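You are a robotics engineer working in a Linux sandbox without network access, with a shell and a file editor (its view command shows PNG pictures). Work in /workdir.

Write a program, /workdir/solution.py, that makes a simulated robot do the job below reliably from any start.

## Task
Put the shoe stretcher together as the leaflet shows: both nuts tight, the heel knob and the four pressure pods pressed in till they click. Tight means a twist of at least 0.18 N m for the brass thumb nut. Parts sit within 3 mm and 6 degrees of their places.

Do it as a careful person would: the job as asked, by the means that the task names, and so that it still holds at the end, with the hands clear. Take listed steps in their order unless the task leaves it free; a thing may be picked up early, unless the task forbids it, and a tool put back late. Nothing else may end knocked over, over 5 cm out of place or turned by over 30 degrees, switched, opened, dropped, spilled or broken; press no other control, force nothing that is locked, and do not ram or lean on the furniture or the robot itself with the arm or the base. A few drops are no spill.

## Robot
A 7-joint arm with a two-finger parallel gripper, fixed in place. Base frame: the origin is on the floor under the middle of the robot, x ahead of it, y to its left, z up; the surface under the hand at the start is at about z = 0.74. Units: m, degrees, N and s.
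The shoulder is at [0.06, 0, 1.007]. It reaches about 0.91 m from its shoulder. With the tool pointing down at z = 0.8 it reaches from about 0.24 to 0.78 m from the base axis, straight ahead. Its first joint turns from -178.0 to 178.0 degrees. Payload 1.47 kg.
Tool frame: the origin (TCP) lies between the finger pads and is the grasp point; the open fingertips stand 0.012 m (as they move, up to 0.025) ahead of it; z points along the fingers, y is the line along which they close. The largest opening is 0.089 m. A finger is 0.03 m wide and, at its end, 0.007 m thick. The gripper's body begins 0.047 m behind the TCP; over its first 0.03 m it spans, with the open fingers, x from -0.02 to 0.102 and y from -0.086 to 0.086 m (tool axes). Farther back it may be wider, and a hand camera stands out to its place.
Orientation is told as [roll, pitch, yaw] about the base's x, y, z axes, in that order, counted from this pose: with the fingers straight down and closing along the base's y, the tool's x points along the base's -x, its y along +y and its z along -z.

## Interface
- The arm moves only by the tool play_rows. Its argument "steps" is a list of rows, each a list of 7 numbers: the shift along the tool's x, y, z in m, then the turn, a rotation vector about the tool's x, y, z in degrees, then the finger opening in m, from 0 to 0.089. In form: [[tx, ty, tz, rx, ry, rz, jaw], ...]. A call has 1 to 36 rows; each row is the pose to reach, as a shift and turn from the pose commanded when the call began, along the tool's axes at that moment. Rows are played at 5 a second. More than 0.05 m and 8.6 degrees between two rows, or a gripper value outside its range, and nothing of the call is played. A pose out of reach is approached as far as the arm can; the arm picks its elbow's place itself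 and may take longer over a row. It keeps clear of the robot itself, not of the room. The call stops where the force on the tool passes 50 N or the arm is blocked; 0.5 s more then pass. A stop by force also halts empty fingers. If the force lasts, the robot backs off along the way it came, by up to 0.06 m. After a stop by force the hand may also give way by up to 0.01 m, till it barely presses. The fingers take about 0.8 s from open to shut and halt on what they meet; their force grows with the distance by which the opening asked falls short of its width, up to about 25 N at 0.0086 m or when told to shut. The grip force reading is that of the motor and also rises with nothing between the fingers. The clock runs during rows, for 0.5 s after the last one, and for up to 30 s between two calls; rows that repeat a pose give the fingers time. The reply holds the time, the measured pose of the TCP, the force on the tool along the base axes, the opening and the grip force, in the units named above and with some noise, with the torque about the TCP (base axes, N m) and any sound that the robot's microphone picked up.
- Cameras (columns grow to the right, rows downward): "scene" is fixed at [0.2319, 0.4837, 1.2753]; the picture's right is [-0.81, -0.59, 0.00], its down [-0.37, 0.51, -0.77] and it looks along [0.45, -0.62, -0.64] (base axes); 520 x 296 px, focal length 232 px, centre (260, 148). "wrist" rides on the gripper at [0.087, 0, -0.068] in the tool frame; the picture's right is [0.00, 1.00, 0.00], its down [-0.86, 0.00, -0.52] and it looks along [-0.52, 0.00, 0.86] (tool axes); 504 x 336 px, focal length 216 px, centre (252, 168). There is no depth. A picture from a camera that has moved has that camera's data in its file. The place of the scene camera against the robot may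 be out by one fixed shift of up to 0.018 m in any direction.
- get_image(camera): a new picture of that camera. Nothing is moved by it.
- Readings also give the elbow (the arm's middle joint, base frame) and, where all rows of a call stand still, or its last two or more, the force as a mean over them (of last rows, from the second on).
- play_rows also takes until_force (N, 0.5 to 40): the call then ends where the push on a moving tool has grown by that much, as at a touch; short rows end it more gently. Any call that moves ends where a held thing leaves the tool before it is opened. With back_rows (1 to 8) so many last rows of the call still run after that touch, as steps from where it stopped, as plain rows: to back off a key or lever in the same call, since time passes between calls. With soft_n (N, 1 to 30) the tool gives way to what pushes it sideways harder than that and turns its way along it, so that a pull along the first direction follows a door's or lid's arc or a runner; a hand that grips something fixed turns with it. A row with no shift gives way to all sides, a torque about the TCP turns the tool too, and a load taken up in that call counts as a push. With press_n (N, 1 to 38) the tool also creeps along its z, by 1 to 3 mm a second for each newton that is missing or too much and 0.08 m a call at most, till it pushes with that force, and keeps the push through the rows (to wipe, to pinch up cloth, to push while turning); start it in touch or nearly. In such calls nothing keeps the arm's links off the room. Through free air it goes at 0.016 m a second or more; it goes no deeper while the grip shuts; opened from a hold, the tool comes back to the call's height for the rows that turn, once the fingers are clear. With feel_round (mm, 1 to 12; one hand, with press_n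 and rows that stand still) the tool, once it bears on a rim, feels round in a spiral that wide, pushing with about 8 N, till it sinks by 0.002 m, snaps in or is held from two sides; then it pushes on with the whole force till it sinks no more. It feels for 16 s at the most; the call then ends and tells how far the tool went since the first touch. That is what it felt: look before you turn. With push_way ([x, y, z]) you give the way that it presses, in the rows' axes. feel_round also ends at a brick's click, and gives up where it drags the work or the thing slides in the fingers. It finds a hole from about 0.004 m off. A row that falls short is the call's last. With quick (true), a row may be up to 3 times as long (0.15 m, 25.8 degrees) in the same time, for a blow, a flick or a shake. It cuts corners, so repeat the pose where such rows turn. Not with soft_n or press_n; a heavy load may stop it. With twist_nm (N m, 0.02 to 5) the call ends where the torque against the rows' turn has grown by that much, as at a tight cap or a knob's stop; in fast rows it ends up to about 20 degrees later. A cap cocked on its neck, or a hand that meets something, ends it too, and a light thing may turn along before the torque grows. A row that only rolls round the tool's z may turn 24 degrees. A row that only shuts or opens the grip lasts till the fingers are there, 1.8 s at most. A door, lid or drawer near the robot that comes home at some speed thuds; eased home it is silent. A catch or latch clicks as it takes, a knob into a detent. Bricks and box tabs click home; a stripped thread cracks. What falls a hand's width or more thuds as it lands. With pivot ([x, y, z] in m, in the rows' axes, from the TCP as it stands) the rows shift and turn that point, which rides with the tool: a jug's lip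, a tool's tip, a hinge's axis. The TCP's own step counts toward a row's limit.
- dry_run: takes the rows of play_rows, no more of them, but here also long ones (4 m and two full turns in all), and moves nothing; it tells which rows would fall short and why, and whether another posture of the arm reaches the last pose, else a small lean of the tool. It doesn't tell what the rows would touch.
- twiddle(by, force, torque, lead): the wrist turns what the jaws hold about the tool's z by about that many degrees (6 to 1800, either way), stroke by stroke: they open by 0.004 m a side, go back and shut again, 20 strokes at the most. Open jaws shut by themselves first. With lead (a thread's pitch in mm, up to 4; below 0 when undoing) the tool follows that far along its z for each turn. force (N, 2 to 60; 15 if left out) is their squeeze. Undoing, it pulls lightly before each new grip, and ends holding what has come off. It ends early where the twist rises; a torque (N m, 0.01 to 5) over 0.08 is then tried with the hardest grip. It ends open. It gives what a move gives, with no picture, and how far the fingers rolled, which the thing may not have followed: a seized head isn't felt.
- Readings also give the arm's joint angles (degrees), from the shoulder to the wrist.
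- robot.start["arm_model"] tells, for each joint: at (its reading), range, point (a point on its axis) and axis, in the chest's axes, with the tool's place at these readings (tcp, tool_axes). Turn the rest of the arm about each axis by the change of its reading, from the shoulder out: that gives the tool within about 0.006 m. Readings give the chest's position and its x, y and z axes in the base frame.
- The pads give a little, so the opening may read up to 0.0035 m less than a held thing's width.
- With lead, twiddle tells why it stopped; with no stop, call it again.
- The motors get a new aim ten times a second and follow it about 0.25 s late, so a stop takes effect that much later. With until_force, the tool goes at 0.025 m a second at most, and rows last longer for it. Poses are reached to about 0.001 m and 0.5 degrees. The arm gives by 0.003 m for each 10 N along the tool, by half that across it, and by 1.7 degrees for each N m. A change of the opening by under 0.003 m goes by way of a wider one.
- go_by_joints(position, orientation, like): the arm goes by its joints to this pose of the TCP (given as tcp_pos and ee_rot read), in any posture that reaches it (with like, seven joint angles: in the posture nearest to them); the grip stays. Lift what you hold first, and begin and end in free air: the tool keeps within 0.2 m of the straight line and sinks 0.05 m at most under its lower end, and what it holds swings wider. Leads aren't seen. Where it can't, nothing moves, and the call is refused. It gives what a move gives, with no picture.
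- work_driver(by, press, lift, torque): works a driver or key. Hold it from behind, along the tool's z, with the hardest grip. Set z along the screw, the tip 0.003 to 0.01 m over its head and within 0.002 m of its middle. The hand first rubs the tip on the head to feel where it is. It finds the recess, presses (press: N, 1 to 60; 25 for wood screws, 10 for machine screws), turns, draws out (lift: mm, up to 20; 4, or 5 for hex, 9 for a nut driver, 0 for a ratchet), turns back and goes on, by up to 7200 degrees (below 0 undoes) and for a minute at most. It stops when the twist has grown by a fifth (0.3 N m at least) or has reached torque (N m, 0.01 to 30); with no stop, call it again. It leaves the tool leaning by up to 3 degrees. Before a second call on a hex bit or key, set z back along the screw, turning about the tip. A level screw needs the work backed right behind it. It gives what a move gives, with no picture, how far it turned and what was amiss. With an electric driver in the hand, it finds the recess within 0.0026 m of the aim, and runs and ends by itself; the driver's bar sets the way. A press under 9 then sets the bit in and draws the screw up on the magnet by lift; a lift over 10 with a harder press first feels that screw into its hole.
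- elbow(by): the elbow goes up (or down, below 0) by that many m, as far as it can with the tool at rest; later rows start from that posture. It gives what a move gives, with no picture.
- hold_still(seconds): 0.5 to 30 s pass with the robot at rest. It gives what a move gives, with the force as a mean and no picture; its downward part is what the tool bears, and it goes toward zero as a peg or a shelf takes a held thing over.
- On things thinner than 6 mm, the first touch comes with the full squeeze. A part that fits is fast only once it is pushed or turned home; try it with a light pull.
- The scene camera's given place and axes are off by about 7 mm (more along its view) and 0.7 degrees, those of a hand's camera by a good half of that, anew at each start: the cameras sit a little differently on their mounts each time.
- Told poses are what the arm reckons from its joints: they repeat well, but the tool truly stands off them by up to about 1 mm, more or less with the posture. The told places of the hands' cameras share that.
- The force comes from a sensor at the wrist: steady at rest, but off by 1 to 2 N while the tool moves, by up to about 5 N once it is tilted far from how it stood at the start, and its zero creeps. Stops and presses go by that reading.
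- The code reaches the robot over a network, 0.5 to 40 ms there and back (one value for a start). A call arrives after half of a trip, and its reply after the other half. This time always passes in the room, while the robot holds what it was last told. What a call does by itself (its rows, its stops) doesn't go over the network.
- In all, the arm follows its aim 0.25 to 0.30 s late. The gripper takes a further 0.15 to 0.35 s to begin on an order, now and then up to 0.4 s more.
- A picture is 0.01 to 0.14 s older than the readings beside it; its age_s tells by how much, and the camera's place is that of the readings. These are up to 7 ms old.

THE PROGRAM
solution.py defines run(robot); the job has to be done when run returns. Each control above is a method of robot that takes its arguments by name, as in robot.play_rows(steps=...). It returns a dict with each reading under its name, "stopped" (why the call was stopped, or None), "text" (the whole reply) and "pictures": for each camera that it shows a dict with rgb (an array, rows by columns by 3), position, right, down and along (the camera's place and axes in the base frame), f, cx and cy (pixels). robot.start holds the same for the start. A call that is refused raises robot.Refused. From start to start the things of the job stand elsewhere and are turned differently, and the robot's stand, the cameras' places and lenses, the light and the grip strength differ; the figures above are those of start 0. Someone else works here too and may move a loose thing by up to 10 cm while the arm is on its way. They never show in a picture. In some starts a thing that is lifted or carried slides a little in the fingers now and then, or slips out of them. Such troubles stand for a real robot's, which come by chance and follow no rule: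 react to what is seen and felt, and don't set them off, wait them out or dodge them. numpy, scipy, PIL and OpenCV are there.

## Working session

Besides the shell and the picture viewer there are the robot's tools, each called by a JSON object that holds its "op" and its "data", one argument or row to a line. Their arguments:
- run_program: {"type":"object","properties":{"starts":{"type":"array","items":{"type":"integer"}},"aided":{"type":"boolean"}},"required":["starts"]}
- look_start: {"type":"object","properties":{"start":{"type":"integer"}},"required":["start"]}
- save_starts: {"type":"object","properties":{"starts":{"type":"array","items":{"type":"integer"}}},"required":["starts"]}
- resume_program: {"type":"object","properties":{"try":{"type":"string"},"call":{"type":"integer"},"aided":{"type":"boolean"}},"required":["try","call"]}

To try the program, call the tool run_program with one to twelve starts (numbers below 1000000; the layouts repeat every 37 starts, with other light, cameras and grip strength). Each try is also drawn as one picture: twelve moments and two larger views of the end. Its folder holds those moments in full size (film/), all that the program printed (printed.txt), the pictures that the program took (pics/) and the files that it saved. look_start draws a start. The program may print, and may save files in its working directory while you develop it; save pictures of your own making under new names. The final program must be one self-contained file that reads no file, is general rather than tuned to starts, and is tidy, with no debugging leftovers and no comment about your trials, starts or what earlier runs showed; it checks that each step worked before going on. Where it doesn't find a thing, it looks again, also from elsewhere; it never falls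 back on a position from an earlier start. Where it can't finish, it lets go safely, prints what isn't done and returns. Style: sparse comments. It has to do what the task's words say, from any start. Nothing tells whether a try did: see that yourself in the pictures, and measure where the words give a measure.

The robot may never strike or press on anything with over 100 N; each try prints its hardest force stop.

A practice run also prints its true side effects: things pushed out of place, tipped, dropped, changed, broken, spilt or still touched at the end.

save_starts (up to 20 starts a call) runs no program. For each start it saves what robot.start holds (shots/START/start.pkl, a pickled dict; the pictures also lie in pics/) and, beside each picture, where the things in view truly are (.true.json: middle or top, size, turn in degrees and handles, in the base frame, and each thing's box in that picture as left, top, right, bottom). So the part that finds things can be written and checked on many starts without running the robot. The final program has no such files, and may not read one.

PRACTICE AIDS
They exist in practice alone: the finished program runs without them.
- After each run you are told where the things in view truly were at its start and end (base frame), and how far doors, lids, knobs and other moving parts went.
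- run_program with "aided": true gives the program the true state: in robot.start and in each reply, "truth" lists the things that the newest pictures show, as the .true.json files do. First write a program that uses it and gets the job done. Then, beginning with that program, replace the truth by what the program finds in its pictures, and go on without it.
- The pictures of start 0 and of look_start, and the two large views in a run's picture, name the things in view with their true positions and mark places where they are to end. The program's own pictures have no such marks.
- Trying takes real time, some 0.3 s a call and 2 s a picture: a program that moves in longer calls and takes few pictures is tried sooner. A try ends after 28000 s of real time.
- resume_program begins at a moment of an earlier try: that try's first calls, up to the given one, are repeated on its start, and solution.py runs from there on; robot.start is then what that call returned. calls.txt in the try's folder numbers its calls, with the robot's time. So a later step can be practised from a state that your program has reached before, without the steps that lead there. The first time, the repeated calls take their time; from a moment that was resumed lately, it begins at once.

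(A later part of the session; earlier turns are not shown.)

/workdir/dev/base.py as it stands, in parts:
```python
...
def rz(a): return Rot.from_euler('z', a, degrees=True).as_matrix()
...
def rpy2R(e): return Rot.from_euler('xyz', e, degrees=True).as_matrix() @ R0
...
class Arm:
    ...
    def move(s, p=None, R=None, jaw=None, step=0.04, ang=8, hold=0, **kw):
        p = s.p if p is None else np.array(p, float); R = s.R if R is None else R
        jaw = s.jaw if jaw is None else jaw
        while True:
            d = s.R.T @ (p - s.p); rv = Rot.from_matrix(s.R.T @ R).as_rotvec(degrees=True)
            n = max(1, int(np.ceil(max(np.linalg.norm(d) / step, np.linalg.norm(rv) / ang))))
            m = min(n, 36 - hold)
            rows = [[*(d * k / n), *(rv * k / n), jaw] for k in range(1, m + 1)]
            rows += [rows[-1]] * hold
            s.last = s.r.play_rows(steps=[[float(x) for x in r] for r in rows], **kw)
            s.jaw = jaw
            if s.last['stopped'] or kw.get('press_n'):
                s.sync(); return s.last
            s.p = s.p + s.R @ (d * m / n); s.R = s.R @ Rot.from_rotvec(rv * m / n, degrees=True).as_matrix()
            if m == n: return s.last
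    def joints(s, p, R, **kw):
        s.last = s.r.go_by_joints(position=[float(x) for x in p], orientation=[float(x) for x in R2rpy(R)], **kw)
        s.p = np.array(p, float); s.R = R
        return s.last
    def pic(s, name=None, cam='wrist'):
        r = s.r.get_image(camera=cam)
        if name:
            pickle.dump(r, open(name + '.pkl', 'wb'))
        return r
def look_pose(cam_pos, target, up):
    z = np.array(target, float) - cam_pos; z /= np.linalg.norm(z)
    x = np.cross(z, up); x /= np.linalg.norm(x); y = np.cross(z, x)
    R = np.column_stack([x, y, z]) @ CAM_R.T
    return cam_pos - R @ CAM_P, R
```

{"op": "run_program", "data": {
  "starts": [0],
  "aided": true
}}

```text
start 0: the program ran to its end; ended at 20 s after 26 calls; force stops 0; side effects: none; picture: runs/003_start0/film.png
truly, at the start (base frame, m): stretcher bed middle [0.412, -0.139, 0.776], turned -92.0 degrees; brass wedge middle [0.559, -0.022, 0.753], turned 170.0 degrees; screw spindle middle [0.592, -0.195, 0.76], turned -91.0 degrees; heel block middle [0.592, 0.069, 0.762], turned 150.0 degrees; hinge link middle [0.447, -0.385, 0.754], turned -110.0 degrees; left toe block middle [0.45, 0.209, 0.758], turned -66.0 degrees; right toe block middle [0.327, 0.207, 0.758], turned -62.0 degrees; brass thumb nut middle [0.52, -0.369, 0.745], turned -83.0 degrees; blue pressure pod middle [0.268, -0.199, 0.75], turned -117.0 degrees; brass thumb nut middle [0.654, -0.43, 0.745], turned 104.0 degrees; blue pressure pod middle [0.507, -0.317, 0.75], turned 169.0 degrees; orange pressure pod middle [0.376, -0.34, 0.75], turned 180.0 degrees; heel knob middle [0.543, -0.53, 0.751], turned -37.0 degrees; spindle rest middle [0.591, -0.192, 0.752], turned -91.0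 degrees; link rest middle [0.447, -0.385, 0.745], turned -110.0 degrees; leaflet middle [0.829, -0.165, 0.873], turned -84.0 degrees
truly, at the end (base frame, m): stretcher bed middle [0.412, -0.139, 0.776], turned -92.0 degrees; brass wedge middle [0.559, -0.022, 0.753], turned 170.0 degrees; screw spindle middle [0.592, -0.195, 0.76], turned -91.0 degrees; heel block middle [0.592, 0.069, 0.762], turned 150.0 degrees; left toe block middle [0.45, 0.209, 0.758], turned -66.0 degrees; right toe block middle [0.327, 0.207, 0.758], turned -62.0 degrees; brass thumb nut middle [0.52, -0.369, 0.745], turned -83.0 degrees; blue pressure pod middle [0.268, -0.199, 0.75], turned -117.0 degrees; leaflet middle [0.83, -0.165, 0.873], turned -84.0 degrees; spindle rest middle [0.591, -0.192, 0.752], turned -91.0 degrees
2901, 0.1493, 1.1229]
joints allow a turn about the tool's z of: [30.0, -330.0]
chest position: [-0.0, -0.0, 1.0071]
chest axes: [[1.0, -0.0001, 0.0], [0.0001, 1.0, 0.0], [0.0, 0.0, 1.0]] []
8 [ 0.82600756 -0.31614076  0.9351352 ] time: 13.6
tcp_pos: [0.7967, -0.0739, 0.9334]
ee_rot: [-0.2, -23.3, 6.1]
force: [-0.2, -0.2, 0.3]
moment: [0.03, 0.0, 0.01]
finger_gap: 0.0888
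gripper_force: 0.0
joint angles: [-149.1, -64.8, 104.6, 68.4, 76.8, 69.1, 137.1]
elbow: [0.3179, 0.0949, 1.12]
joints allow a turn about the tool's z of: [30.0, -320.0]
chest position: [-0.0, -0.0, 1.0071]
chest axes: [[1.0, -0.0001, 0.0], [0.0001, 1.0, 0.0], [0.0, 0.0, 1.0]] []
9 [ 0.74780977 -0.0227072   0.87046799] time: 15.9
tcp_pos: [0.7196, 0.2196, 0.8671]
ee_rot: [-0.2, -23.4, 6.1]
force: [-0.3, 0.2, 0.2]
moment: [0.0, -0.01, -0.01]
finger_gap: 0.0888
gripper_force: 0.1
joint angles: [-110.7, -68.9, 102.8, 87.2, 76.7, 57.1, 157.2]
elbow: [0.206, 0.2421, 1.102]
joints allow a turn about the tool's z of: [10.0, -360.0]
chest position: [-0.0, 0.0001, 1.0071]
chest axes: [[1.0, 0.0001, 0.0], [-0.0001, 1.0, 0.0], [0.0, 0.0, 1.0]] []
10 [ 0.75826261 -0.12215939  0.87046799] time: 17.1
tcp_pos: [0.7302, 0.1216, 0.8673]
ee_rot: [-0.1, -23.4, 6.2]
force: [-0.1, -0.3, 0.4]
moment: [0.05, 0.05, 0.0]
finger_gap: 0.0888
gripper_force: 0.1
joint angles: [-117.3, -66.0, 103.5, 91.8, 79.1, 57.1, 145.1]
elbow: [0.23, 0.219, 1.115]
joints allow a turn about the tool's z of: [30.0, -360.0]
chest position: [-0.0, 0.0001, 1.0071]
chest axes: [[1.0, 0.0, 0.0], [0.0, 1.0, 0.0], [0.0, 0.0, 1.0]] []
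11 [ 0.76871546 -0.22161157  0.87046799] time: 18.5
tcp_pos: [0.7401, 0.021, 0.8674]
ee_rot: [-0.1, -23.4, 6.1]
force: [-0.2, -0.2, 0.2]
moment: [0.03, 0.0, 0.01]
finger_gap: 0.0888
gripper_force: 0.0
joint angles: [-127.2, -64.4, 104.4, 91.9, 80.8, 58.6, 134.8]
elbow: [0.2642, 0.184, 1.122]
joints allow a turn about the tool's z of: [40.0, -340.0]
chest position: [-0.0, -0.0, 1.0071]
chest axes: [[1.0, -0.0001, 0.0], [0.0001, 1.0, 0.0], [0.0, 0.0, 1.0]] []
12 [ 0.77916831 -0.32106376  0.87046799] time: 19.9
tcp_pos: [0.7508, -0.0784, 0.8681]
ee_rot: [-0.1, -23.4, 6.1]
force: [-0.3, -0.3, 0.3]
moment: [0.03, -0.01, 0.01]
finger_gap: 0.0888
gripper_force: 0.0
joint angles: [-140.0, -64.5, 106.1, 87.0, 81.9, 61.5, 126.9]
elbow: [0.3, 0.1349, 1.12]
joints allow a turn about the tool's z of: [40.0, -320.0]
chest position: [-0.0, -0.0, 1.0071]
chest axes: [[1.0, -0.0001, 0.0], [0.0001, 1.0, 0.0], [0.0, 0.0, 1.0]] []
```

```bash
cd /workdir; ls runs/003_start0 runs/003_start0/pics; grep -v -E "^(chest|elbow|force|moment|finger|gripper)" runs/003_start0/printed.txt | cut -c1-400 | head -50; cat runs/003_start0/calls.txt | head
```

```text
runs/003_start0:
calls.txt
film
film.png
leaf00.pkl
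leaf01.pkl
leaf02.pkl
leaf03.pkl
leaf04.pkl
leaf05.pkl
leaf06.pkl
leaf07.pkl
leaf08.pkl
leaf09.pkl
leaf10.pkl
leaf11.pkl
leaf12.pkl
pics
printed.txt
solution.py

runs/003_start0/pics:
000_scene.json
000_scene.png
000_wrist.json
000_wrist.png
002_wrist.json
002_wrist.png
004_wrist.json
004_wrist.png
007_wrist.json
007_wrist.png
009_wrist.json
009_wrist.png
011_wrist.json
011_wrist.png
013_wrist.json
013_wrist.png
016_wrist.json
016_wrist.png
018_wrist.json
018_wrist.png
020_wrist.json
020_wrist.png
023_wrist.json
023_wrist.png
025_wrist.json
025_wrist.png
027_wrist.json
027_wrist.png
029_wrist.json
029_wrist.png
[{'name': 'stretcher bed', 'centre': [0.412, -0.139, 0.776], 'size': [0.33, 0.115, 0.072], 'yaw': -92.0, 'tilt': 0, 'foot_top_z': [0.74, 0.812]}, {'name': 'brass wedge', 'centre': [0.559, -0.022, 0.753], 'size': [0.04, 0.017, 0.027], 'yaw': 170.0, 'tilt': 0, 'foot_top_z': [0.74, 0.767]}, {'name': 'screw spindle', 'centre': [0.592, -0.195, 0.76], 'size': [0.281, 0.026, 0.026], 'yaw': -91.0, 'tilt':
0 [ 0.73544312 -0.17483322  1.02708771] time: 2.2
tcp_pos: [0.7356, -0.1746, 1.0269]
ee_rot: [-0.1, -22.4, 6.1]
joint angles: [-156.8, -47.7, 110.4, 71.4, 60.5, 72.8, 131.6]
joints allow a turn about the tool's z of: [40.0, -310.0]
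1 [ 0.84148827 -0.01286119  0.99980242] time: 3.8
tcp_pos: [0.841, -0.0127, 0.9996]
ee_rot: [-0.3, -22.5, 6.0]
joint angles: [-167.8, -66.4, 116.0, 28.5, 63.8, 77.9, 160.2]
joints allow a turn about the tool's z of: [10.0, -340.0]
2 [ 0.85194111 -0.11231338  0.99980242] time: 5.1
tcp_pos: [0.8434, -0.0452, 0.999]
ee_rot: [0.0, -23.1, 6.0]
joint angles: [-174.3, -68.0, 118.0, 22.2, 64.3, 78.7, 159.8]
out of reach, approached as far as the arm can: row 2 (row 2: joint 1 at its end (1 is at the shoulder); short by 0.034 m and 0.0 degrees)
joints allow a turn about the tool's z of: [10.0, -330.0]
3 [ 0.86239396 -0.21176557  0.99980242] time: 6.0
tcp_pos: [0.843, -0.0578, 0.9982]
ee_rot: [-0.1, -23.2, 6.0]
joint angles: [-174.7, -67.7, 118.6, 23.5, 63.9, 78.2, 158.4]
out of reach, approached as far as the arm can: row 1 (row 1: joint 1 at its end (1 is at the shoulder); short by 0.021 m and 0.0 degrees)
joints allow a turn about the tool's z of: [10.0, -330.0]
4 [ 0.87284681 -0.31121776  0.99980242] time: 7.0
tcp_pos: [0.8426, -0.0679, 0.9994]
ee_rot: [-0.2, -23.5, 6.2]
joint angles: [-176.0, -67.7, 119.4, 22.8, 63.6, 78.2, 157.7]
out of reach, approached as far as the arm can: row 1 (row 1: joint 1 at its end (1 is at the shoulder); short by 0.023 m and 0.0 degrees)
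joints allow a turn about the tool's z of: [20.0, -330.0]
5 [ 0.79464902 -0.01778419  0.9351352 ] time: 9.5
tcp_pos: [0.7656, 0.2253, 0.9324]
ee_rot: [-0.2, -23.4, 6.2]
joint angles: [-121.8, -68.4, 100.4, 68.6, 72.2, 66.0, 164.4]
joints allow a turn about the tool's z of: [10.0, -360.0]
6 [ 0.80510186 -0.11723638  0.9351352 ] time: 10.8
tcp_pos: [0.7763, 0.1253, 0.9329]
ee_rot: [-0.1, -23.4, 6.1]
joint angles: [-127.2, -65.8, 101.1, 74.3, 74.0, 65.5, 153.1]
joints allow a turn about the tool's z of: [20.0, -360.0]
7 [ 0.81555471 -0.21668857  0.9351352 ] time: 12.2
tcp_pos: [0.7866, 0.0258, 0.9334]
ee_rot: [-0.2, -23.4, 6.1]
joint angles: [-136.4, -64.5, 102.5, 74.3, 75.5, 66.5, 143.9]
joints allow a turn about the tool's z of: [30.0, -330.0]
8 [ 0.82600756 -0.31614076  0.9351352 ] time: 13.6
tcp_pos: [0.7967, -0.0739, 0.9334]
ee_rot: [-0.2, -23.3, 6.1]
joint angles: [-149.1, -64.8, 104.6, 68.4, 76.8, 69.1, 137.1]
joints allow a turn about the tool's z of: [30.0, -320.0]
9 [ 0.74780977 -0.0227072   0.87046799] time: 15.9
1 2.2 s play_rows
2 2.2 s get_image
3 3.8 s play_rows
4 3.8 s get_image
5 5.1 s play_rows
6 5.1 s get_image
7 6.0 s play_rows
8 6.1 s get_image
9 7.0 s play_rows
10 7.1 s get_image
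```

```bash
cd /workdir; cat > dev/t1.py <<'EOF'
def run(robot):
    a = Arm(robot)
    c = np.array([0.829, -0.165, 0.873]); yaw = -84
    u = rz(yaw) @ [1, 0, 0]; back = rz(yaw) @ [0, 1, 0]
    up = back * 0.193 + np.array([0, 0, 0.265]); up /= np.linalg.norm(up)
    nrm = np.cross(u, up)
    k = 0
    r = a.joints([0.45, -0.1, 1.05], rpy2R([0, 0, 180]), like=[-13, -20, 0, 90, 0, 100, 0]); print(r['text'])
    for (du, dv, dist, t) in [(0, 0.03, 0.25, 15)] + [(du, dv, 0.15, t) for dv, t in ((0.08, 10), (0.0, 15), (-0.09, 25)) for du in (-0.15, -0.05, 0.05, 0.15)]:
        tg = c + u * du + up * dv
        n2 = nrm * np.cos(np.radians(t)) + up * np.sin(np.radians(t))
        p, R = look_pose(tg + n2 * dist, tg, up)
        r = a.move(p, R)
        print(k, p, r['tcp_pos'], r['joint angles'], 'out of reach' in r['text'])
        a.pic('leaf%02d' % k); k += 1
EOF
sed -i "s/if s.last\['stopped'\] or kw.get('press_n'):/if s.last['stopped'] or kw.get('press_n') or 'out of reach' in s.last['text']:/" dev/base.py
cat dev/base.py dev/t1.py > solution.py
```

```text
(no output)
```

{"op": "run_program", "data": {
  "starts": [0],
  "aided": true
}}

```text
start 0: the program ran to its end; ended at 30 s after 27 calls; force stops 0; side effects: none; picture: runs/004_start0/film.png
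truly, at the start (base frame, m): stretcher bed middle [0.412, -0.139, 0.776], turned -92.0 degrees; brass wedge middle [0.559, -0.022, 0.753], turned 170.0 degrees; screw spindle middle [0.592, -0.195, 0.76], turned -91.0 degrees; heel block middle [0.592, 0.069, 0.762], turned 150.0 degrees; hinge link middle [0.447, -0.385, 0.754], turned -110.0 degrees; left toe block middle [0.45, 0.209, 0.758], turned -66.0 degrees; right toe block middle [0.327, 0.207, 0.758], turned -62.0 degrees; brass thumb nut middle [0.52, -0.369, 0.745], turned -83.0 degrees; blue pressure pod middle [0.268, -0.199, 0.75], turned -117.0 degrees; brass thumb nut middle [0.654, -0.43, 0.745], turned 104.0 degrees; blue pressure pod middle [0.507, -0.317, 0.75], turned 169.0 degrees; orange pressure pod middle [0.376, -0.34, 0.75], turned 180.0 degrees; heel knob middle [0.543, -0.53, 0.751], turned -37.0 degrees; spindle rest middle [0.591, -0.192, 0.752], turned -91.0 degrees; link rest middle [0.447, -0.385, 0.745], turned -110.0 degrees; leaflet middle [0.829, -0.165, 0.873], turned -84.0 degrees
truly, at the end (base frame, m): stretcher bed middle [0.412, -0.139, 0.776], turned -92.0 degrees; brass wedge middle [0.559, -0.022, 0.753], turned 170.0 degrees; screw spindle middle [0.592, -0.195, 0.76], turned -91.0 degrees; heel block middle [0.592, 0.069, 0.762], turned 150.0 degrees; hinge link middle [0.447, -0.385, 0.754], turned -110.0 degrees; left toe block middle [0.45, 0.209, 0.758], turned -66.0 degrees; right toe block middle [0.327, 0.207, 0.758], turned -62.0 degrees; brass thumb nut middle [0.52, -0.369, 0.745], turned -83.0 degrees; blue pressure pod middle [0.268, -0.199, 0.75], turned -117.0 degrees; leaflet middle [0.829, -0.165, 0.873], turned -84.0 degrees; spindle rest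 middle [0.591, -0.192, 0.752], turned -91.0 degrees; link rest middle [0.447, -0.385, 0.745], turned -110.0 degrees; pod rack middle [0.333, -0.45, 0.747], turned -90.0 degrees
time: 3.7
tcp_pos: [0.4501, -0.1005, 1.05]
ee_rot: [0.1, -0.2, 179.9]
force: [0.1, 0.1, 0.0]
moment: [-0.02, 0.02, 0.0]
finger_gap: 0.0888
gripper_force: 0.0
joint angles: [-13.1, -14.7, -1.1, 118.5, -0.5, 76.4, -13.9]
elbow: [0.0369, 0.0038, 1.3039]
chest position: [-0.0, 0.0001, 1.0071]
chest axes: [[1.0, 0.0, 0.0], [0.0, 1.0, 0.0], [0.0, 0.0, 1.0]]
0 [ 0.72453961 -0.17597923  0.98678974] [0.7248, -0.1757, 0.9872] [-9.5, 19.9, -9.5, 107.7, 123.3, 29.1, -132.6] False
1 [ 0.79984102 -0.01723849  0.9441584 ] [0.7997, -0.0177, 0.9438] [7.1, 32.6, -10.8, 96.2, 158.4, 25.8, -156.8] False
2 [ 0.81029387 -0.11669068  0.9441584 ] [0.8104, -0.1151, 0.9443] [-1.9, 36.2, -11.0, 91.9, 141.4, 29.6, -143.2] False
3 [ 0.82074671 -0.21614287  0.9441584 ] [0.8204, -0.2161, 0.944] [-10.0, 42.9, -13.2, 83.0, 127.2, 34.9, -130.3] False
4 [ 0.83119956 -0.31559506  0.9441584 ] [0.8315, -0.3147, 0.9446] [-17.9, 53.7, -16.2, 66.9, 115.9, 40.2, -117.0] False
5 [ 0.75379395 -0.02207823  0.88475258] [0.7544, -0.0231, 0.8851] [7.1, 31.0, -11.1, 106.3, 160.0, 29.2, -159.8] False
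6 [ 0.76424679 -0.12153042  0.88475258] [0.7643, -0.121, 0.8844] [-1.8, 34.6, -12.3, 102.1, 142.9, 33.1, -147.0] False
7 [ 0.77469964 -0.22098261  0.88475258] [0.7742, -0.2205, 0.8843] [-9.8, 41.0, -14.8, 93.3, 128.8, 37.9, -135.1] False
8 [ 0.78515248 -0.3204348   0.88475258] [0.7847, -0.3209, 0.8849] [-17.7, 50.9, -17.9, 78.6, 117.5, 43.2, -123.1] False
9 [ 0.70403377 -0.02730824  0.82221707] [0.7041, -0.0287, 0.8223] [8.9, 31.3, -12.8, 112.3, 155.9, 25.7, -156.0] False
10 [ 0.71448662 -0.12676043  0.82221707] [0.7146, -0.1262, 0.8223] [-0.7, 34.6, -13.7, 108.2, 138.0, 29.8, -144.0] False
11 [ 0.72493946 -0.22621262  0.82221707] [0.7251, -0.2257, 0.8224] [-9.1, 40.7, -16.2, 99.9, 122.9, 35.2, -132.6] False
12 [ 0.73539231 -0.32566481  0.82221707] [0.7345, -0.3249, 0.8215] [-17.1, 49.8, -19.3, 86.3, 111.2, 41.4, -121.8] False
```

```bash
cd /workdir; cat > dev/mont.py <<'EOF'
import sys,pickle,cv2,numpy as np
def load(f):
    if f.endswith('.pkl'):
        r=pickle.load(open(f,'rb')); p=list(r['pictures'].values())[-1] if 'pictures' in r else r
        return np.ascontiguousarray(p['rgb'][...,::-1])
    return cv2.imread(f)
def mont(ims,cols,sc=1):
    ims=[cv2.resize(i,None,fx=sc,fy=sc,interpolation=cv2.INTER_CUBIC if sc>=1 else cv2.INTER_AREA) for i in ims]
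    h=max(i.shape[0] for i in ims); w=max(i.shape[1] for i in ims)
    ims=[cv2.copyMakeBorder(i,0,h-i.shape[0],0,w-i.shape[1],cv2.BORDER_CONSTANT) for i in ims]
    while len(ims)%cols: ims.append(ims[0]*0)
    return np.vstack([np.hstack(ims[r:r+cols]) for r in range(0,len(ims),cols)])
if __name__=='__main__':
    out,cols,sc=sys.argv[1],int(sys.argv[2]),float(sys.argv[3])
    cv2.imwrite(out,mont([load(f) for f in sys.argv[4:]],cols,sc))
EOF
python3 dev/mont.py pics/a.png 1 3 runs/004_start0/leaf00.pkl; python3 dev/mont.py pics/b.png 2 1.8 runs/004_start0/leaf0[1-4].pkl
```

```text
(no output)
```

View /workdir/pics/a.png

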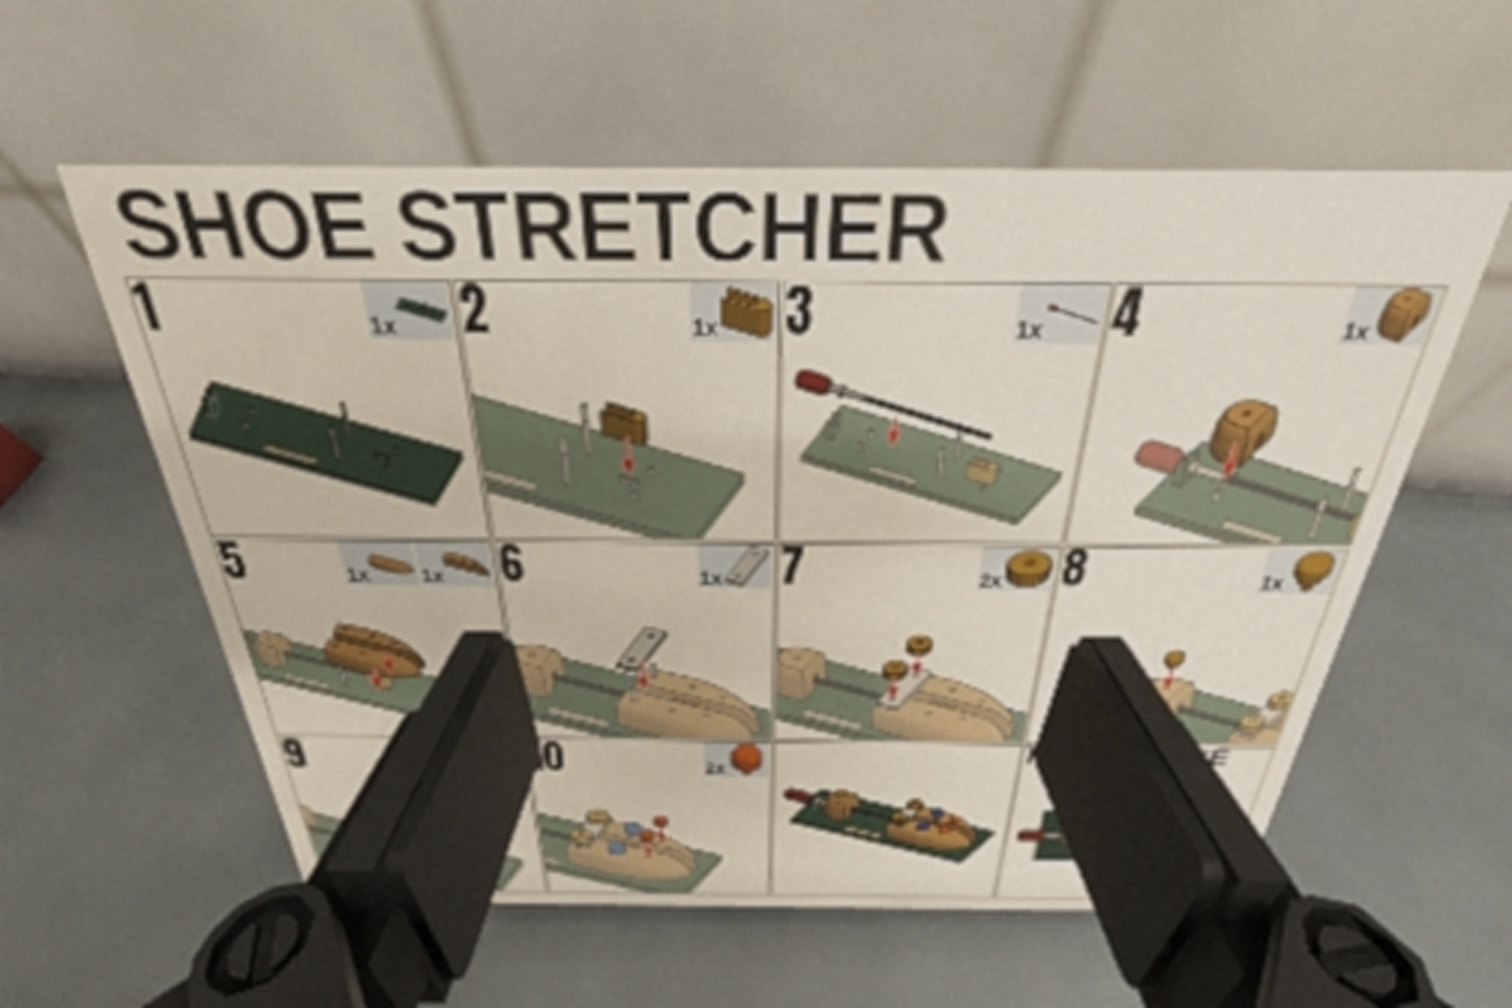

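```bash
cd /workdir; python3 -c "
import sys; sys.path.insert(0,'dev')
from mont import *
ims=[load('runs/004_start0/leaf%02d.pkl'%k)[85:265,160:345] for k in range(1,13)]
cv2.imwrite('pics/a.png',mont(ims[:6],3,3.2)); cv2.imwrite('pics/b.png',mont(ims[6:],3,3.2))"
```

```text
(no output)
```

View /workdir/pics/a.png

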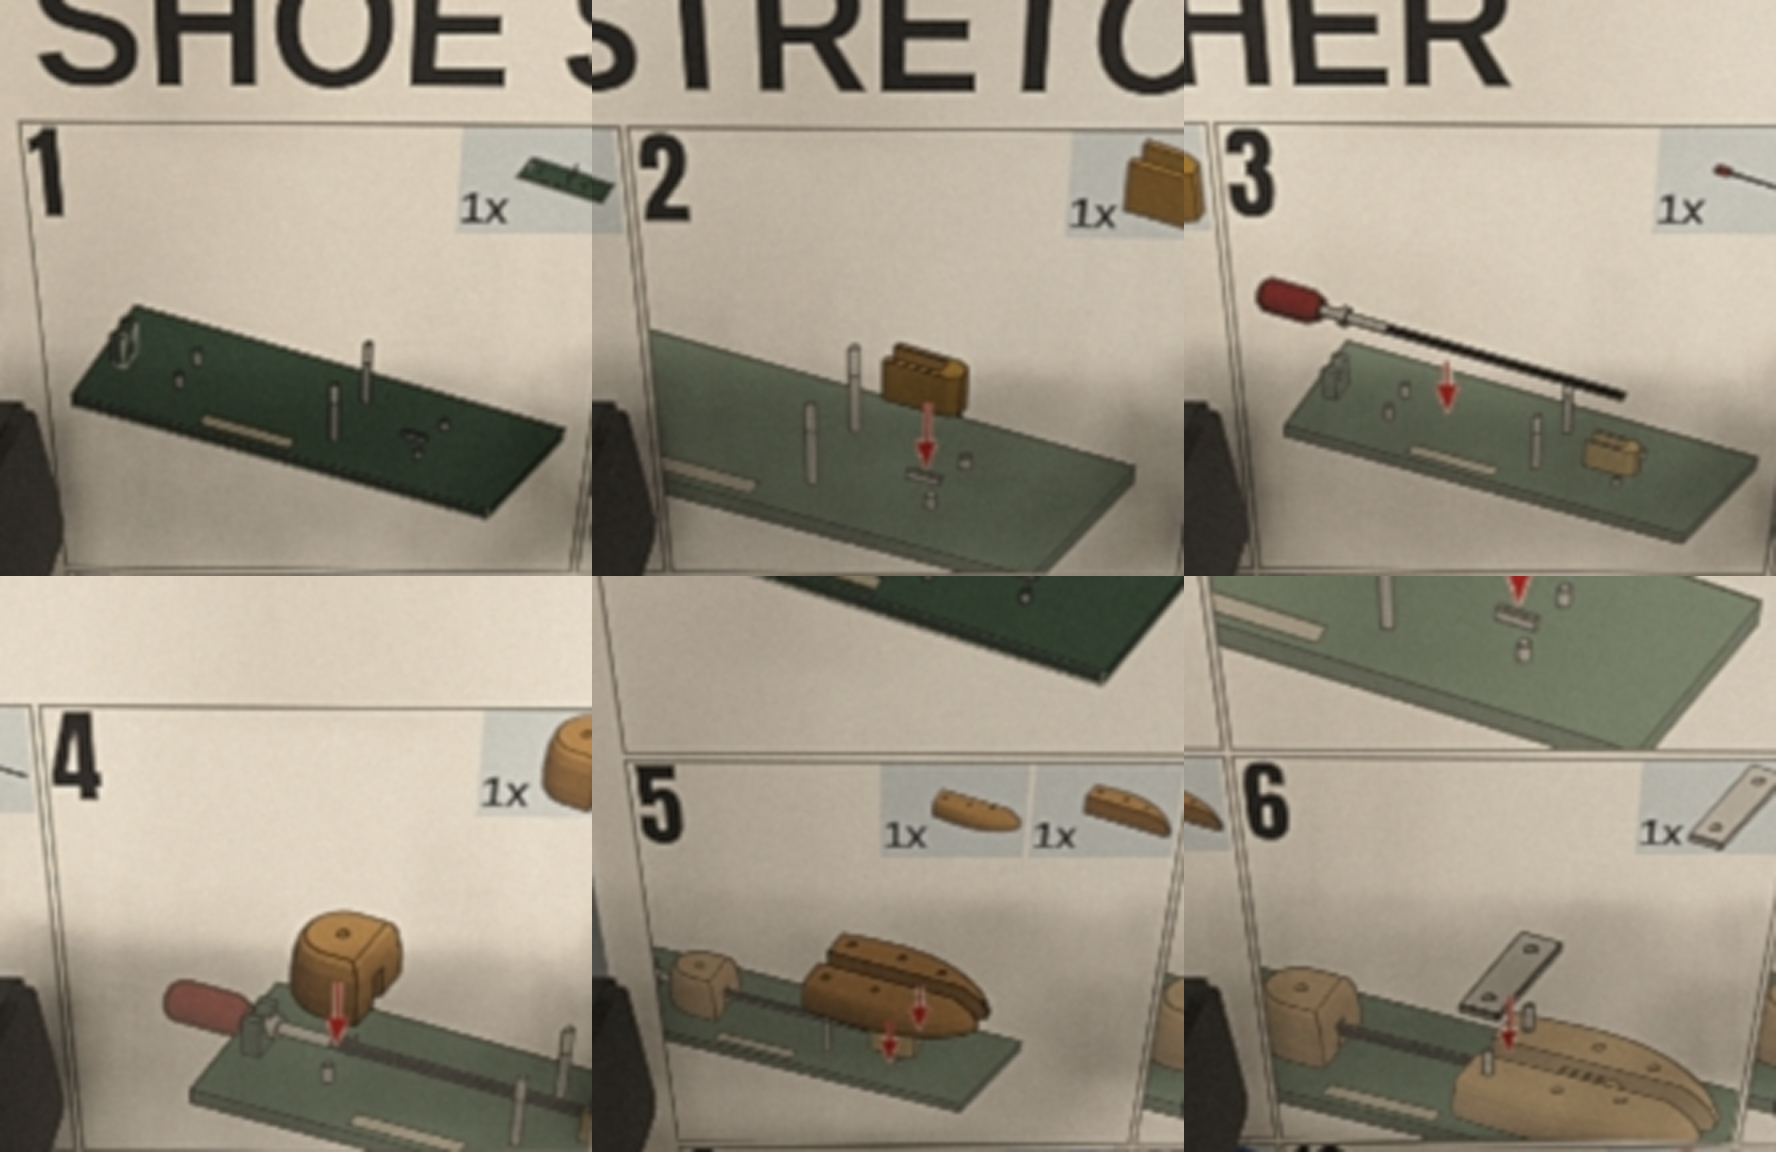

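View /workdir/pics/b.png

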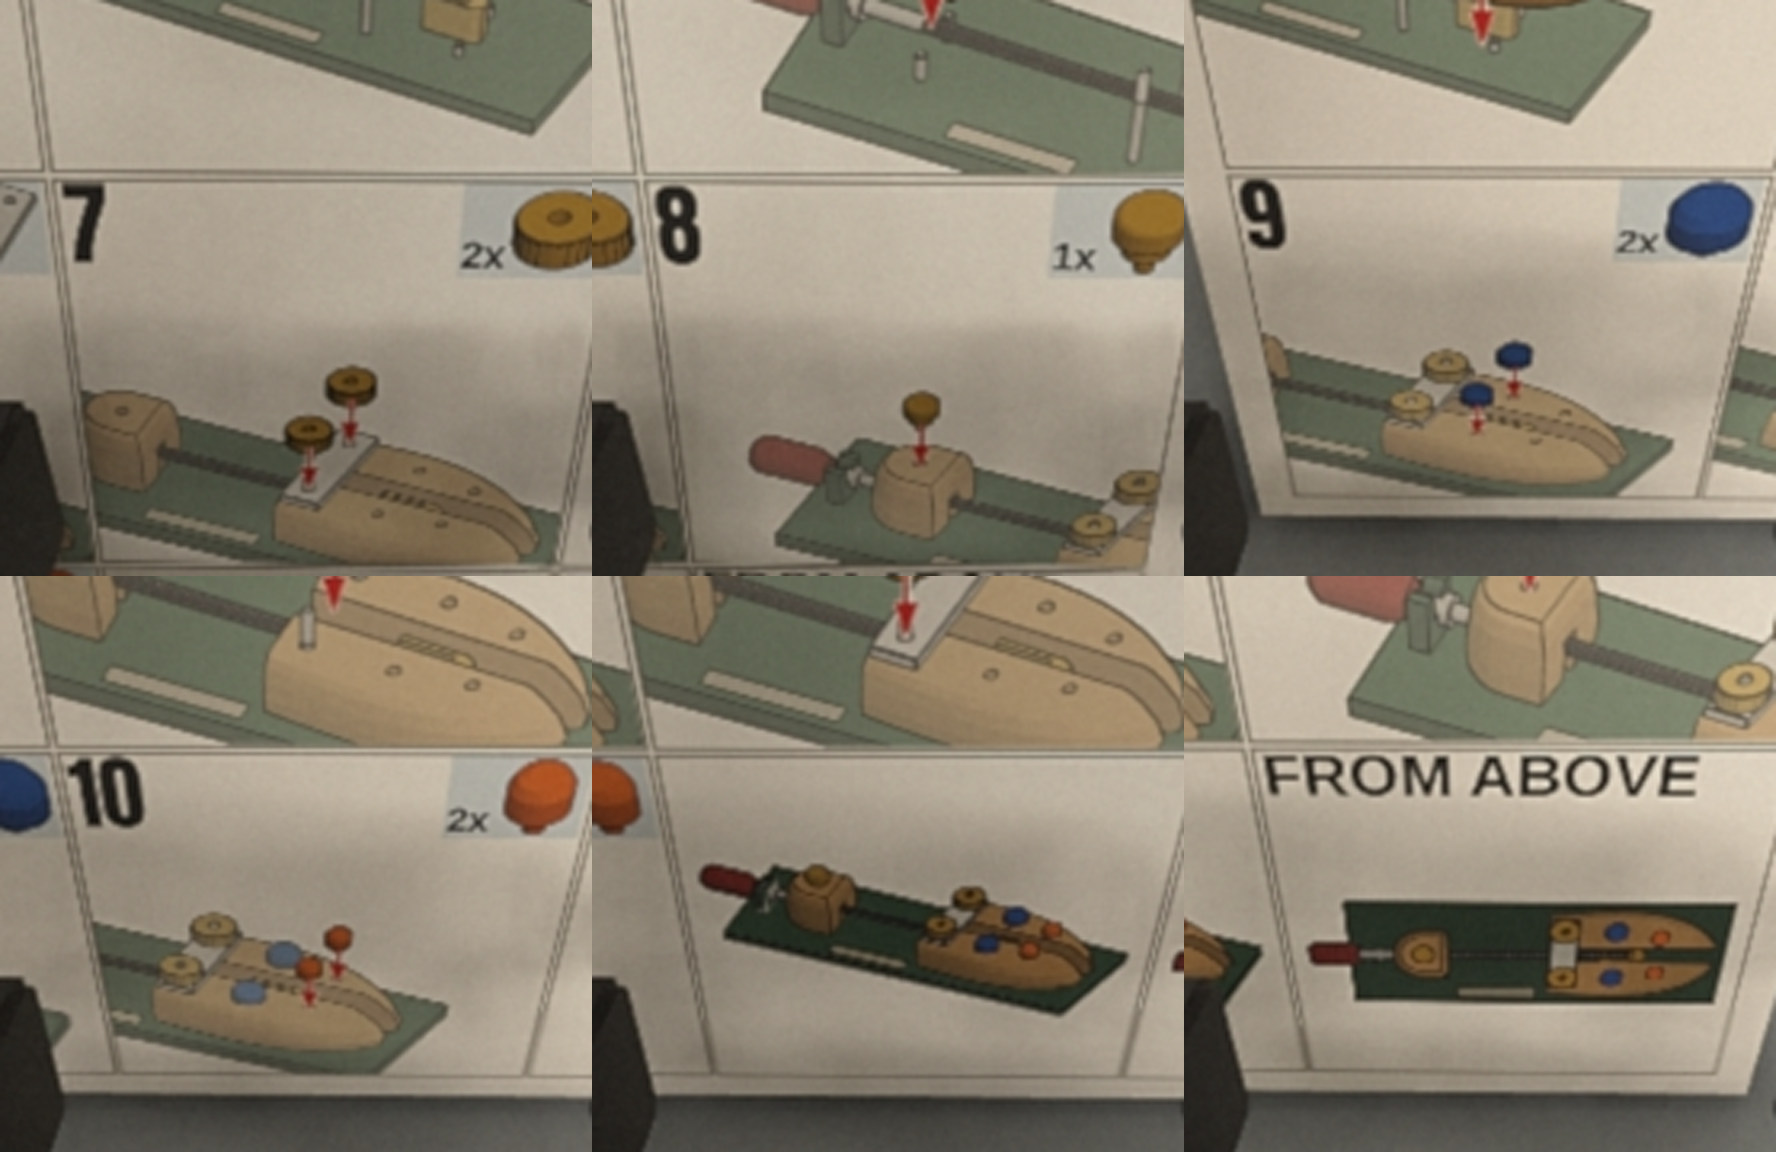

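```bash
cd /workdir; cat > dev/t2.py <<'EOF'
def run(robot):
    a = Arm(robot)
    T = robot.start['truth']
    out = []
    def shot(tag):
        r = robot.get_image(camera='wrist')
        out.append(dict(tag=tag, pic=r['pictures']['wrist'], tcp=r['tcp_pos'], rot=r['ee_rot'], j=r['joint angles'], truth=r.get('truth')))
        print(len(out) - 1, tag, r['tcp_pos'], r['ee_rot'], r['joint angles'])
    r = a.joints([0.45, -0.1, 1.05], rpy2R([0, 0, 180]), like=[-13, -20, 0, 90, 0, 100, 0])
    shot('top'); print(robot.get_image(camera='wrist')['text'])
    bed = T[0]; bc = np.array(bed['centre']); bx = rz(bed['yaw'])[:, 0]
    tg = [('bedA', bc + bx * 0.06, 0.84), ('bedB', bc - bx * 0.125, 0.83)]
    for n in ['brass wedge', 'heel block', 'left toe block', 'hinge link', 'brass thumb nut', 'heel knob', 'orange pressure pod']:
        t = [t for t in T if t['name'] == n][0]
        tg.append((n, np.array(t['centre']), 0.81))
    t = [t for t in T if t['name'] == 'screw spindle'][0]
    sx = rz(t['yaw'])[:, 0]
    tg.append(('spindleA', np.array(t['centre']) - sx * 0.09, 0.81))
    tg.append(('spindleB', np.array(t['centre']) + sx * 0.09, 0.81))
    sg = 1
    for n, c, z in tg:
        az = np.degrees(np.arctan2(c[1], c[0] - 0.06))
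        a.move([a.p[0], a.p[1], 0.86])
        a.joints([c[0], c[1], 0.87], rpy2R([0, 0, az + 180 - sg * 135]), like=[az, 20, 0, 90, 0, 80, sg * 135])
        for k in (-135, -60, 60, 135) if c[0] > 0.55 else (-135, -45, 45, 135):
            a.move([c[0], c[1], z], rpy2R([0, 0, az + 180 + sg * k]), hold=1)
            shot(n)
        sg = -sg
    pickle.dump(out, open('shots.pkl', 'wb'))
EOF
cat dev/base.py dev/t2.py > solution.py
```

```text
(no output)
```

{"op": "run_program", "data": {
  "starts": [0],
  "aided": true
}}

```text
start 0: the program crashed; ended at 4 s after 2 calls; force stops 0; side effects: none; picture: runs/005_start0/film.png
truly, at the start (base frame, m): stretcher bed middle [0.412, -0.139, 0.776], turned -92.0 degrees; brass wedge middle [0.559, -0.022, 0.753], turned 170.0 degrees; screw spindle middle [0.592, -0.195, 0.76], turned -91.0 degrees; heel block middle [0.592, 0.069, 0.762], turned 150.0 degrees; hinge link middle [0.447, -0.385, 0.754], turned -110.0 degrees; left toe block middle [0.45, 0.209, 0.758], turned -66.0 degrees; right toe block middle [0.327, 0.207, 0.758], turned -62.0 degrees; brass thumb nut middle [0.52, -0.369, 0.745], turned -83.0 degrees; blue pressure pod middle [0.268, -0.199, 0.75], turned -117.0 degrees; brass thumb nut middle [0.654, -0.43, 0.745], turned 104.0 degrees; blue pressure pod middle [0.507, -0.317, 0.75], turned 169.0 degrees; orange pressure pod middle [0.376, -0.34, 0.75], turned 180.0 degrees; heel knob middle [0.543, -0.53, 0.751], turned -37.0 degrees; spindle rest middle [0.591, -0.192, 0.752], turned -91.0 degrees; link rest middle [0.447, -0.385, 0.745], turned -110.0 degrees; leaflet middle [0.829, -0.165, 0.873], turned -84.0 degrees
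truly, at the end (base frame, m): stretcher bed middle [0.412, -0.139, 0.776], turned -92.0 degrees; brass wedge middle [0.559, -0.022, 0.753], turned 170.0 degrees; screw spindle middle [0.592, -0.195, 0.76], turned -91.0 degrees; heel block middle [0.592, 0.069, 0.762], turned 150.0 degrees; hinge link middle [0.447, -0.385, 0.754], turned -110.0 degrees; left toe block middle [0.45, 0.209, 0.758], turned -66.0 degrees; right toe block middle [0.327, 0.207, 0.758], turned -62.0 degrees; brass thumb nut middle [0.52, -0.369, 0.745], turned -83.0 degrees; blue pressure pod middle [0.268, -0.199, 0.75], turned -117.0 degrees; blue pressure pod middle [0.507, -0.317, 0.75], turned 169.0 degrees; orange pressure pod middle [0.376, -0.34, 0.75], turned 180.0 degrees; spindle rest middle [0.591, -0.192, 0.752], turned -91.0 degrees; link rest middle [0.447, -0.385, 0.745], turned -110.0 degrees; leaflet middle [0.829, -0.165, 0.873], turned -84.0 degrees
Traceback (most recent call last):
  File "solution.py", line 56, in run
    shot('top'); print(robot.get_image(camera='wrist')['text'])
    ~~~~^^^^^^^
  File "solution.py", line 53, in shot
    out.append(dict(tag=tag, pic=r['pictures']['wrist'], tcp=r['tcp_pos'], rot=r['ee_rot'], j=r['joint angles'], truth=r.get('truth')))
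                                                             ~^^^^^^^^^^^
KeyError: 'tcp_pos'
```

```bash
cd /workdir; sed -i "s/tcp=r\['tcp_pos'\], rot=r\['ee_rot'\], j=r\['joint angles'\]/tcp=a.last['tcp_pos'], rot=a.last['ee_rot'], j=a.last['joint angles']/; s/tag, r\['tcp_pos'\], r\['ee_rot'\], r\['joint angles'\]/tag, a.last['joint angles']/; s/; print(robot.get_image(camera='wrist')\['text'\])//" dev/t2.py; cat dev/base.py dev/t2.py > solution.py
python3 -c "
import pickle
r=pickle.load(open('runs/004_start0/leaf00.pkl','rb')); r['pictures']['wrist'].pop('rgb'); r.pop('truth'); print(r)"
```

```text
{'stopped': None, 'text': 'taken', 'taken': '', 'pictures': {'wrist': {'position': array([ 0.6896, -0.179 ,  1.0904]), 'right': array([ 0.1032, -0.9947,  0.0018]), 'down': array([-0.772 , -0.0813, -0.6304]), 'along': array([ 0.6272,  0.0636, -0.7762]), 'f': 216.1, 'cx': 252.0, 'cy': 168.0, 'age_s': 0.045}}}
```

{"op": "run_program", "data": {
  "starts": [0],
  "aided": true
}}

```text
start 0: the program ran to its end; ended at 158 s after 112 calls; force stops 0; side effects: none; picture: runs/006_start0/film.png
truly, at the start (base frame, m): stretcher bed middle [0.412, -0.139, 0.776], turned -92.0 degrees; brass wedge middle [0.559, -0.022, 0.753], turned 170.0 degrees; screw spindle middle [0.592, -0.195, 0.76], turned -91.0 degrees; heel block middle [0.592, 0.069, 0.762], turned 150.0 degrees; hinge link middle [0.447, -0.385, 0.754], turned -110.0 degrees; left toe block middle [0.45, 0.209, 0.758], turned -66.0 degrees; right toe block middle [0.327, 0.207, 0.758], turned -62.0 degrees; brass thumb nut middle [0.52, -0.369, 0.745], turned -83.0 degrees; blue pressure pod middle [0.268, -0.199, 0.75], turned -117.0 degrees; brass thumb nut middle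 [0.654, -0.43, 0.745], turned 104.0 degrees; blue pressure pod middle [0.507, -0.317, 0.75], turned 169.0 degrees; orange pressure pod middle [0.376, -0.34, 0.75], turned 180.0 degrees; heel knob middle [0.543, -0.53, 0.751], turned -37.0 degrees; spindle rest middle [0.591, -0.192, 0.752], turned -91.0 degrees; link rest middle [0.447, -0.385, 0.745], turned -110.0 degrees; leaflet middle [0.829, -0.165, 0.873], turned -84.0 degrees
truly, at the end (base frame, m): stretcher bed middle [0.412, -0.139, 0.776], turned -92.0 degrees; brass wedge middle [0.559, -0.022, 0.753], turned 170.0 degrees; screw spindle middle [0.592, -0.195, 0.76], turned -91.0 degrees; heel block middle [0.592, 0.069, 0.762], turned 150.0 degrees; hinge link middle [0.447, -0.385, 0.754], turned -110.0 degrees; left toe block middle [0.45, 0.209, 0.758], turned -66.0 degrees; right toe block middle [0.327, 0.207, 0.758], turned -62.0 degrees; brass thumb nut middle [0.52, -0.369, 0.745], turned -83.0 degrees; blue pressure pod middle [0.268, -0.199, 0.75], turned -117.0 degrees; brass thumb nut middle [0.654, -0.43, 0.745], turned 104.0 degrees; blue pressure pod middle [0.507, -0.317, 0.75], turned 169.0 degrees; heel knob middle [0.543, -0.53, 0.751], turned -37.0 degrees; spindle rest middle [0.591, -0.192, 0.752], turned -91.0 degrees; link rest middle [0.447, -0.385, 0.745], turned -110.0 degrees; leaflet middle [0.829, -0.165, 0.873], turned -84.0 degrees; pod rack middle [0.333, -0.45, 0.747], turned -90.0 degrees

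3 bedA [-31.7, -0.9, 2.2, 141.2, -0.2, 39.7, -44.8]
4 bedA [-29.7, -1.0, 0.1, 141.4, 0.1, 39.4, -134.9]
5 bedB [12.5, -7.9, -15.2, 150.9, -3.1, 36.7, -132.6]
6 bedB [4.8, -7.7, -7.2, 150.8, -1.6, 36.9, -43.9]
7 bedB [-2.6, -7.7, 0.3, 150.9, 0.2, 36.8, 44.9]
8 bedB [-10.1, -7.9, 8.0, 151.0, 1.7, 36.6, 133.6]
9 brass wedge [19.6, 20.1, -22.9, 120.9, 11.6, 41.1, 126.6]
10 brass wedge [8.4, 18.9, -11.1, 121.0, 5.1, 40.5, 56.5]
11 brass wedge [-9.6, 18.7, 7.3, 121.1, -3.7, 40.4, -57.4]
12 brass wedge [-21.1, 19.7, 19.1, 120.8, -9.4, 41.0, -128.3]
13 heel block [-13.3, 26.3, 22.2, 111.8, -13.8, 44.5, -125.5]
14 heel block [-1.4, 24.8, 9.4, 112.1, -5.7, 43.6, -56.2]
15 heel block [17.6, 24.7, -10.9, 112.2, 6.7, 43.6, 55.5]
16 heel block [29.5, 26.5, -23.9, 111.9, 15.0, 44.6, 124.7]
17 left toe block [34.7, 9.8, -6.5, 133.9, 1.9, 36.4, 133.8]
18 left toe block [25.5, 9.7, 2.7, 134.0, -1.1, 36.3, 45.9]
19 left toe block [16.0, 9.8, 12.1, 134.1, -3.4, 36.1, -42.4]
20 left toe block [6.2, 10.5, 21.9, 133.9, -6.8, 36.5, -129.8]
21 hinge link [-45.1, 25.8, 0.2, 109.8, 0.1, 44.3, -135.2]
22 hinge link [-30.9, 26.7, -15.3, 109.6, 9.8, 45.0, -51.7]
23 hinge link [-16.7, 29.7, -31.0, 109.3, 20.6, 46.5, 31.1]
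24 hinge link [-2.4, 36.4, -48.1, 108.1, 34.9, 51.2, 111.8]
25 brass thumb nut [-24.3, 34.5, -17.1, 97.5, 12.6, 49.9, 127.2]
26 brass thumb nut [-37.3, 33.2, -1.7, 97.9, 1.2, 48.9, 44.3]
27 brass thumb nut [-51.8, 34.3, 15.5, 97.5, -11.5, 49.7, -37.6]
28 brass thumb nut [-65.8, 38.1, 32.6, 96.9, -24.9, 52.3, -119.7]
29 heel knob [-47.7, 65.7, -0.1, 40.9, 0.4, 73.3, -135.3]
30 heel knob [-43.2, 66.5, -12.2, 40.0, 11.6, 74.2, -48.7]
31 heel knob [-39.4, 67.8, -23.1, 39.6, 22.0, 75.2, 38.5]
32 heel knob [-36.4, 69.5, -32.7, 39.0, 31.2, 76.9, 125.8]
33 orange pressure pod [-35.6, 13.3, -11.5, 129.2, 4.4, 37.8, 131.7]
34 orange pressure pod [-44.7, 13.1, -2.3, 129.3, 0.5, 37.6, 44.7]
35 orange pressure pod [-57.5, 13.2, 10.5, 129.3, -3.8, 37.6, -42.1]
36 orange pressure pod [-70.5, 14.2, 23.5, 129.2, -9.0, 38.0, -128.5]
37 spindleA [-32.2, 27.5, 23.0, 110.1, -14.6, 45.2, -125.1]
38 spindleA [-20.0, 26.0, 9.5, 110.1, -5.7, 44.5, -56.3]
39 spindleA [-0.2, 26.1, -11.9, 110.2, 7.5, 44.4, 54.9]
40 spindleA [12.1, 28.0, -25.4, 109.9, 16.6, 45.5, 123.8]
41 spindleB [-16.1, 36.4, -14.8, 93.9, 11.2, 51.0, 128.1]
42 spindleB [-26.7, 35.5, -1.8, 94.1, 1.2, 50.4, 59.4]
43 spindleB [-45.5, 37.4, 21.1, 93.8, -16.1, 51.7, -50.2]
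44 spindleB [-56.5, 41.5, 35.5, 92.8, -27.9, 54.9, -118.0]
```

```bash
cd /workdir; python3 -c "
import sys; sys.path.insert(0,'dev')
from mont import *
S=pickle.load(open('runs/006_start0/shots.pkl','rb'))
I=[s['pic']['rgb'][...,::-1] for s in S]
cv2.imwrite('pics/a.png',mont([i[0:260,90:420] for i in I[0:9]],3,1.7))
cv2.imwrite('pics/b.png',mont([i[95:225,187:317] for i in I[9:17]+I[25:37]],4,2.4))
"
```

```text
(no output)
```

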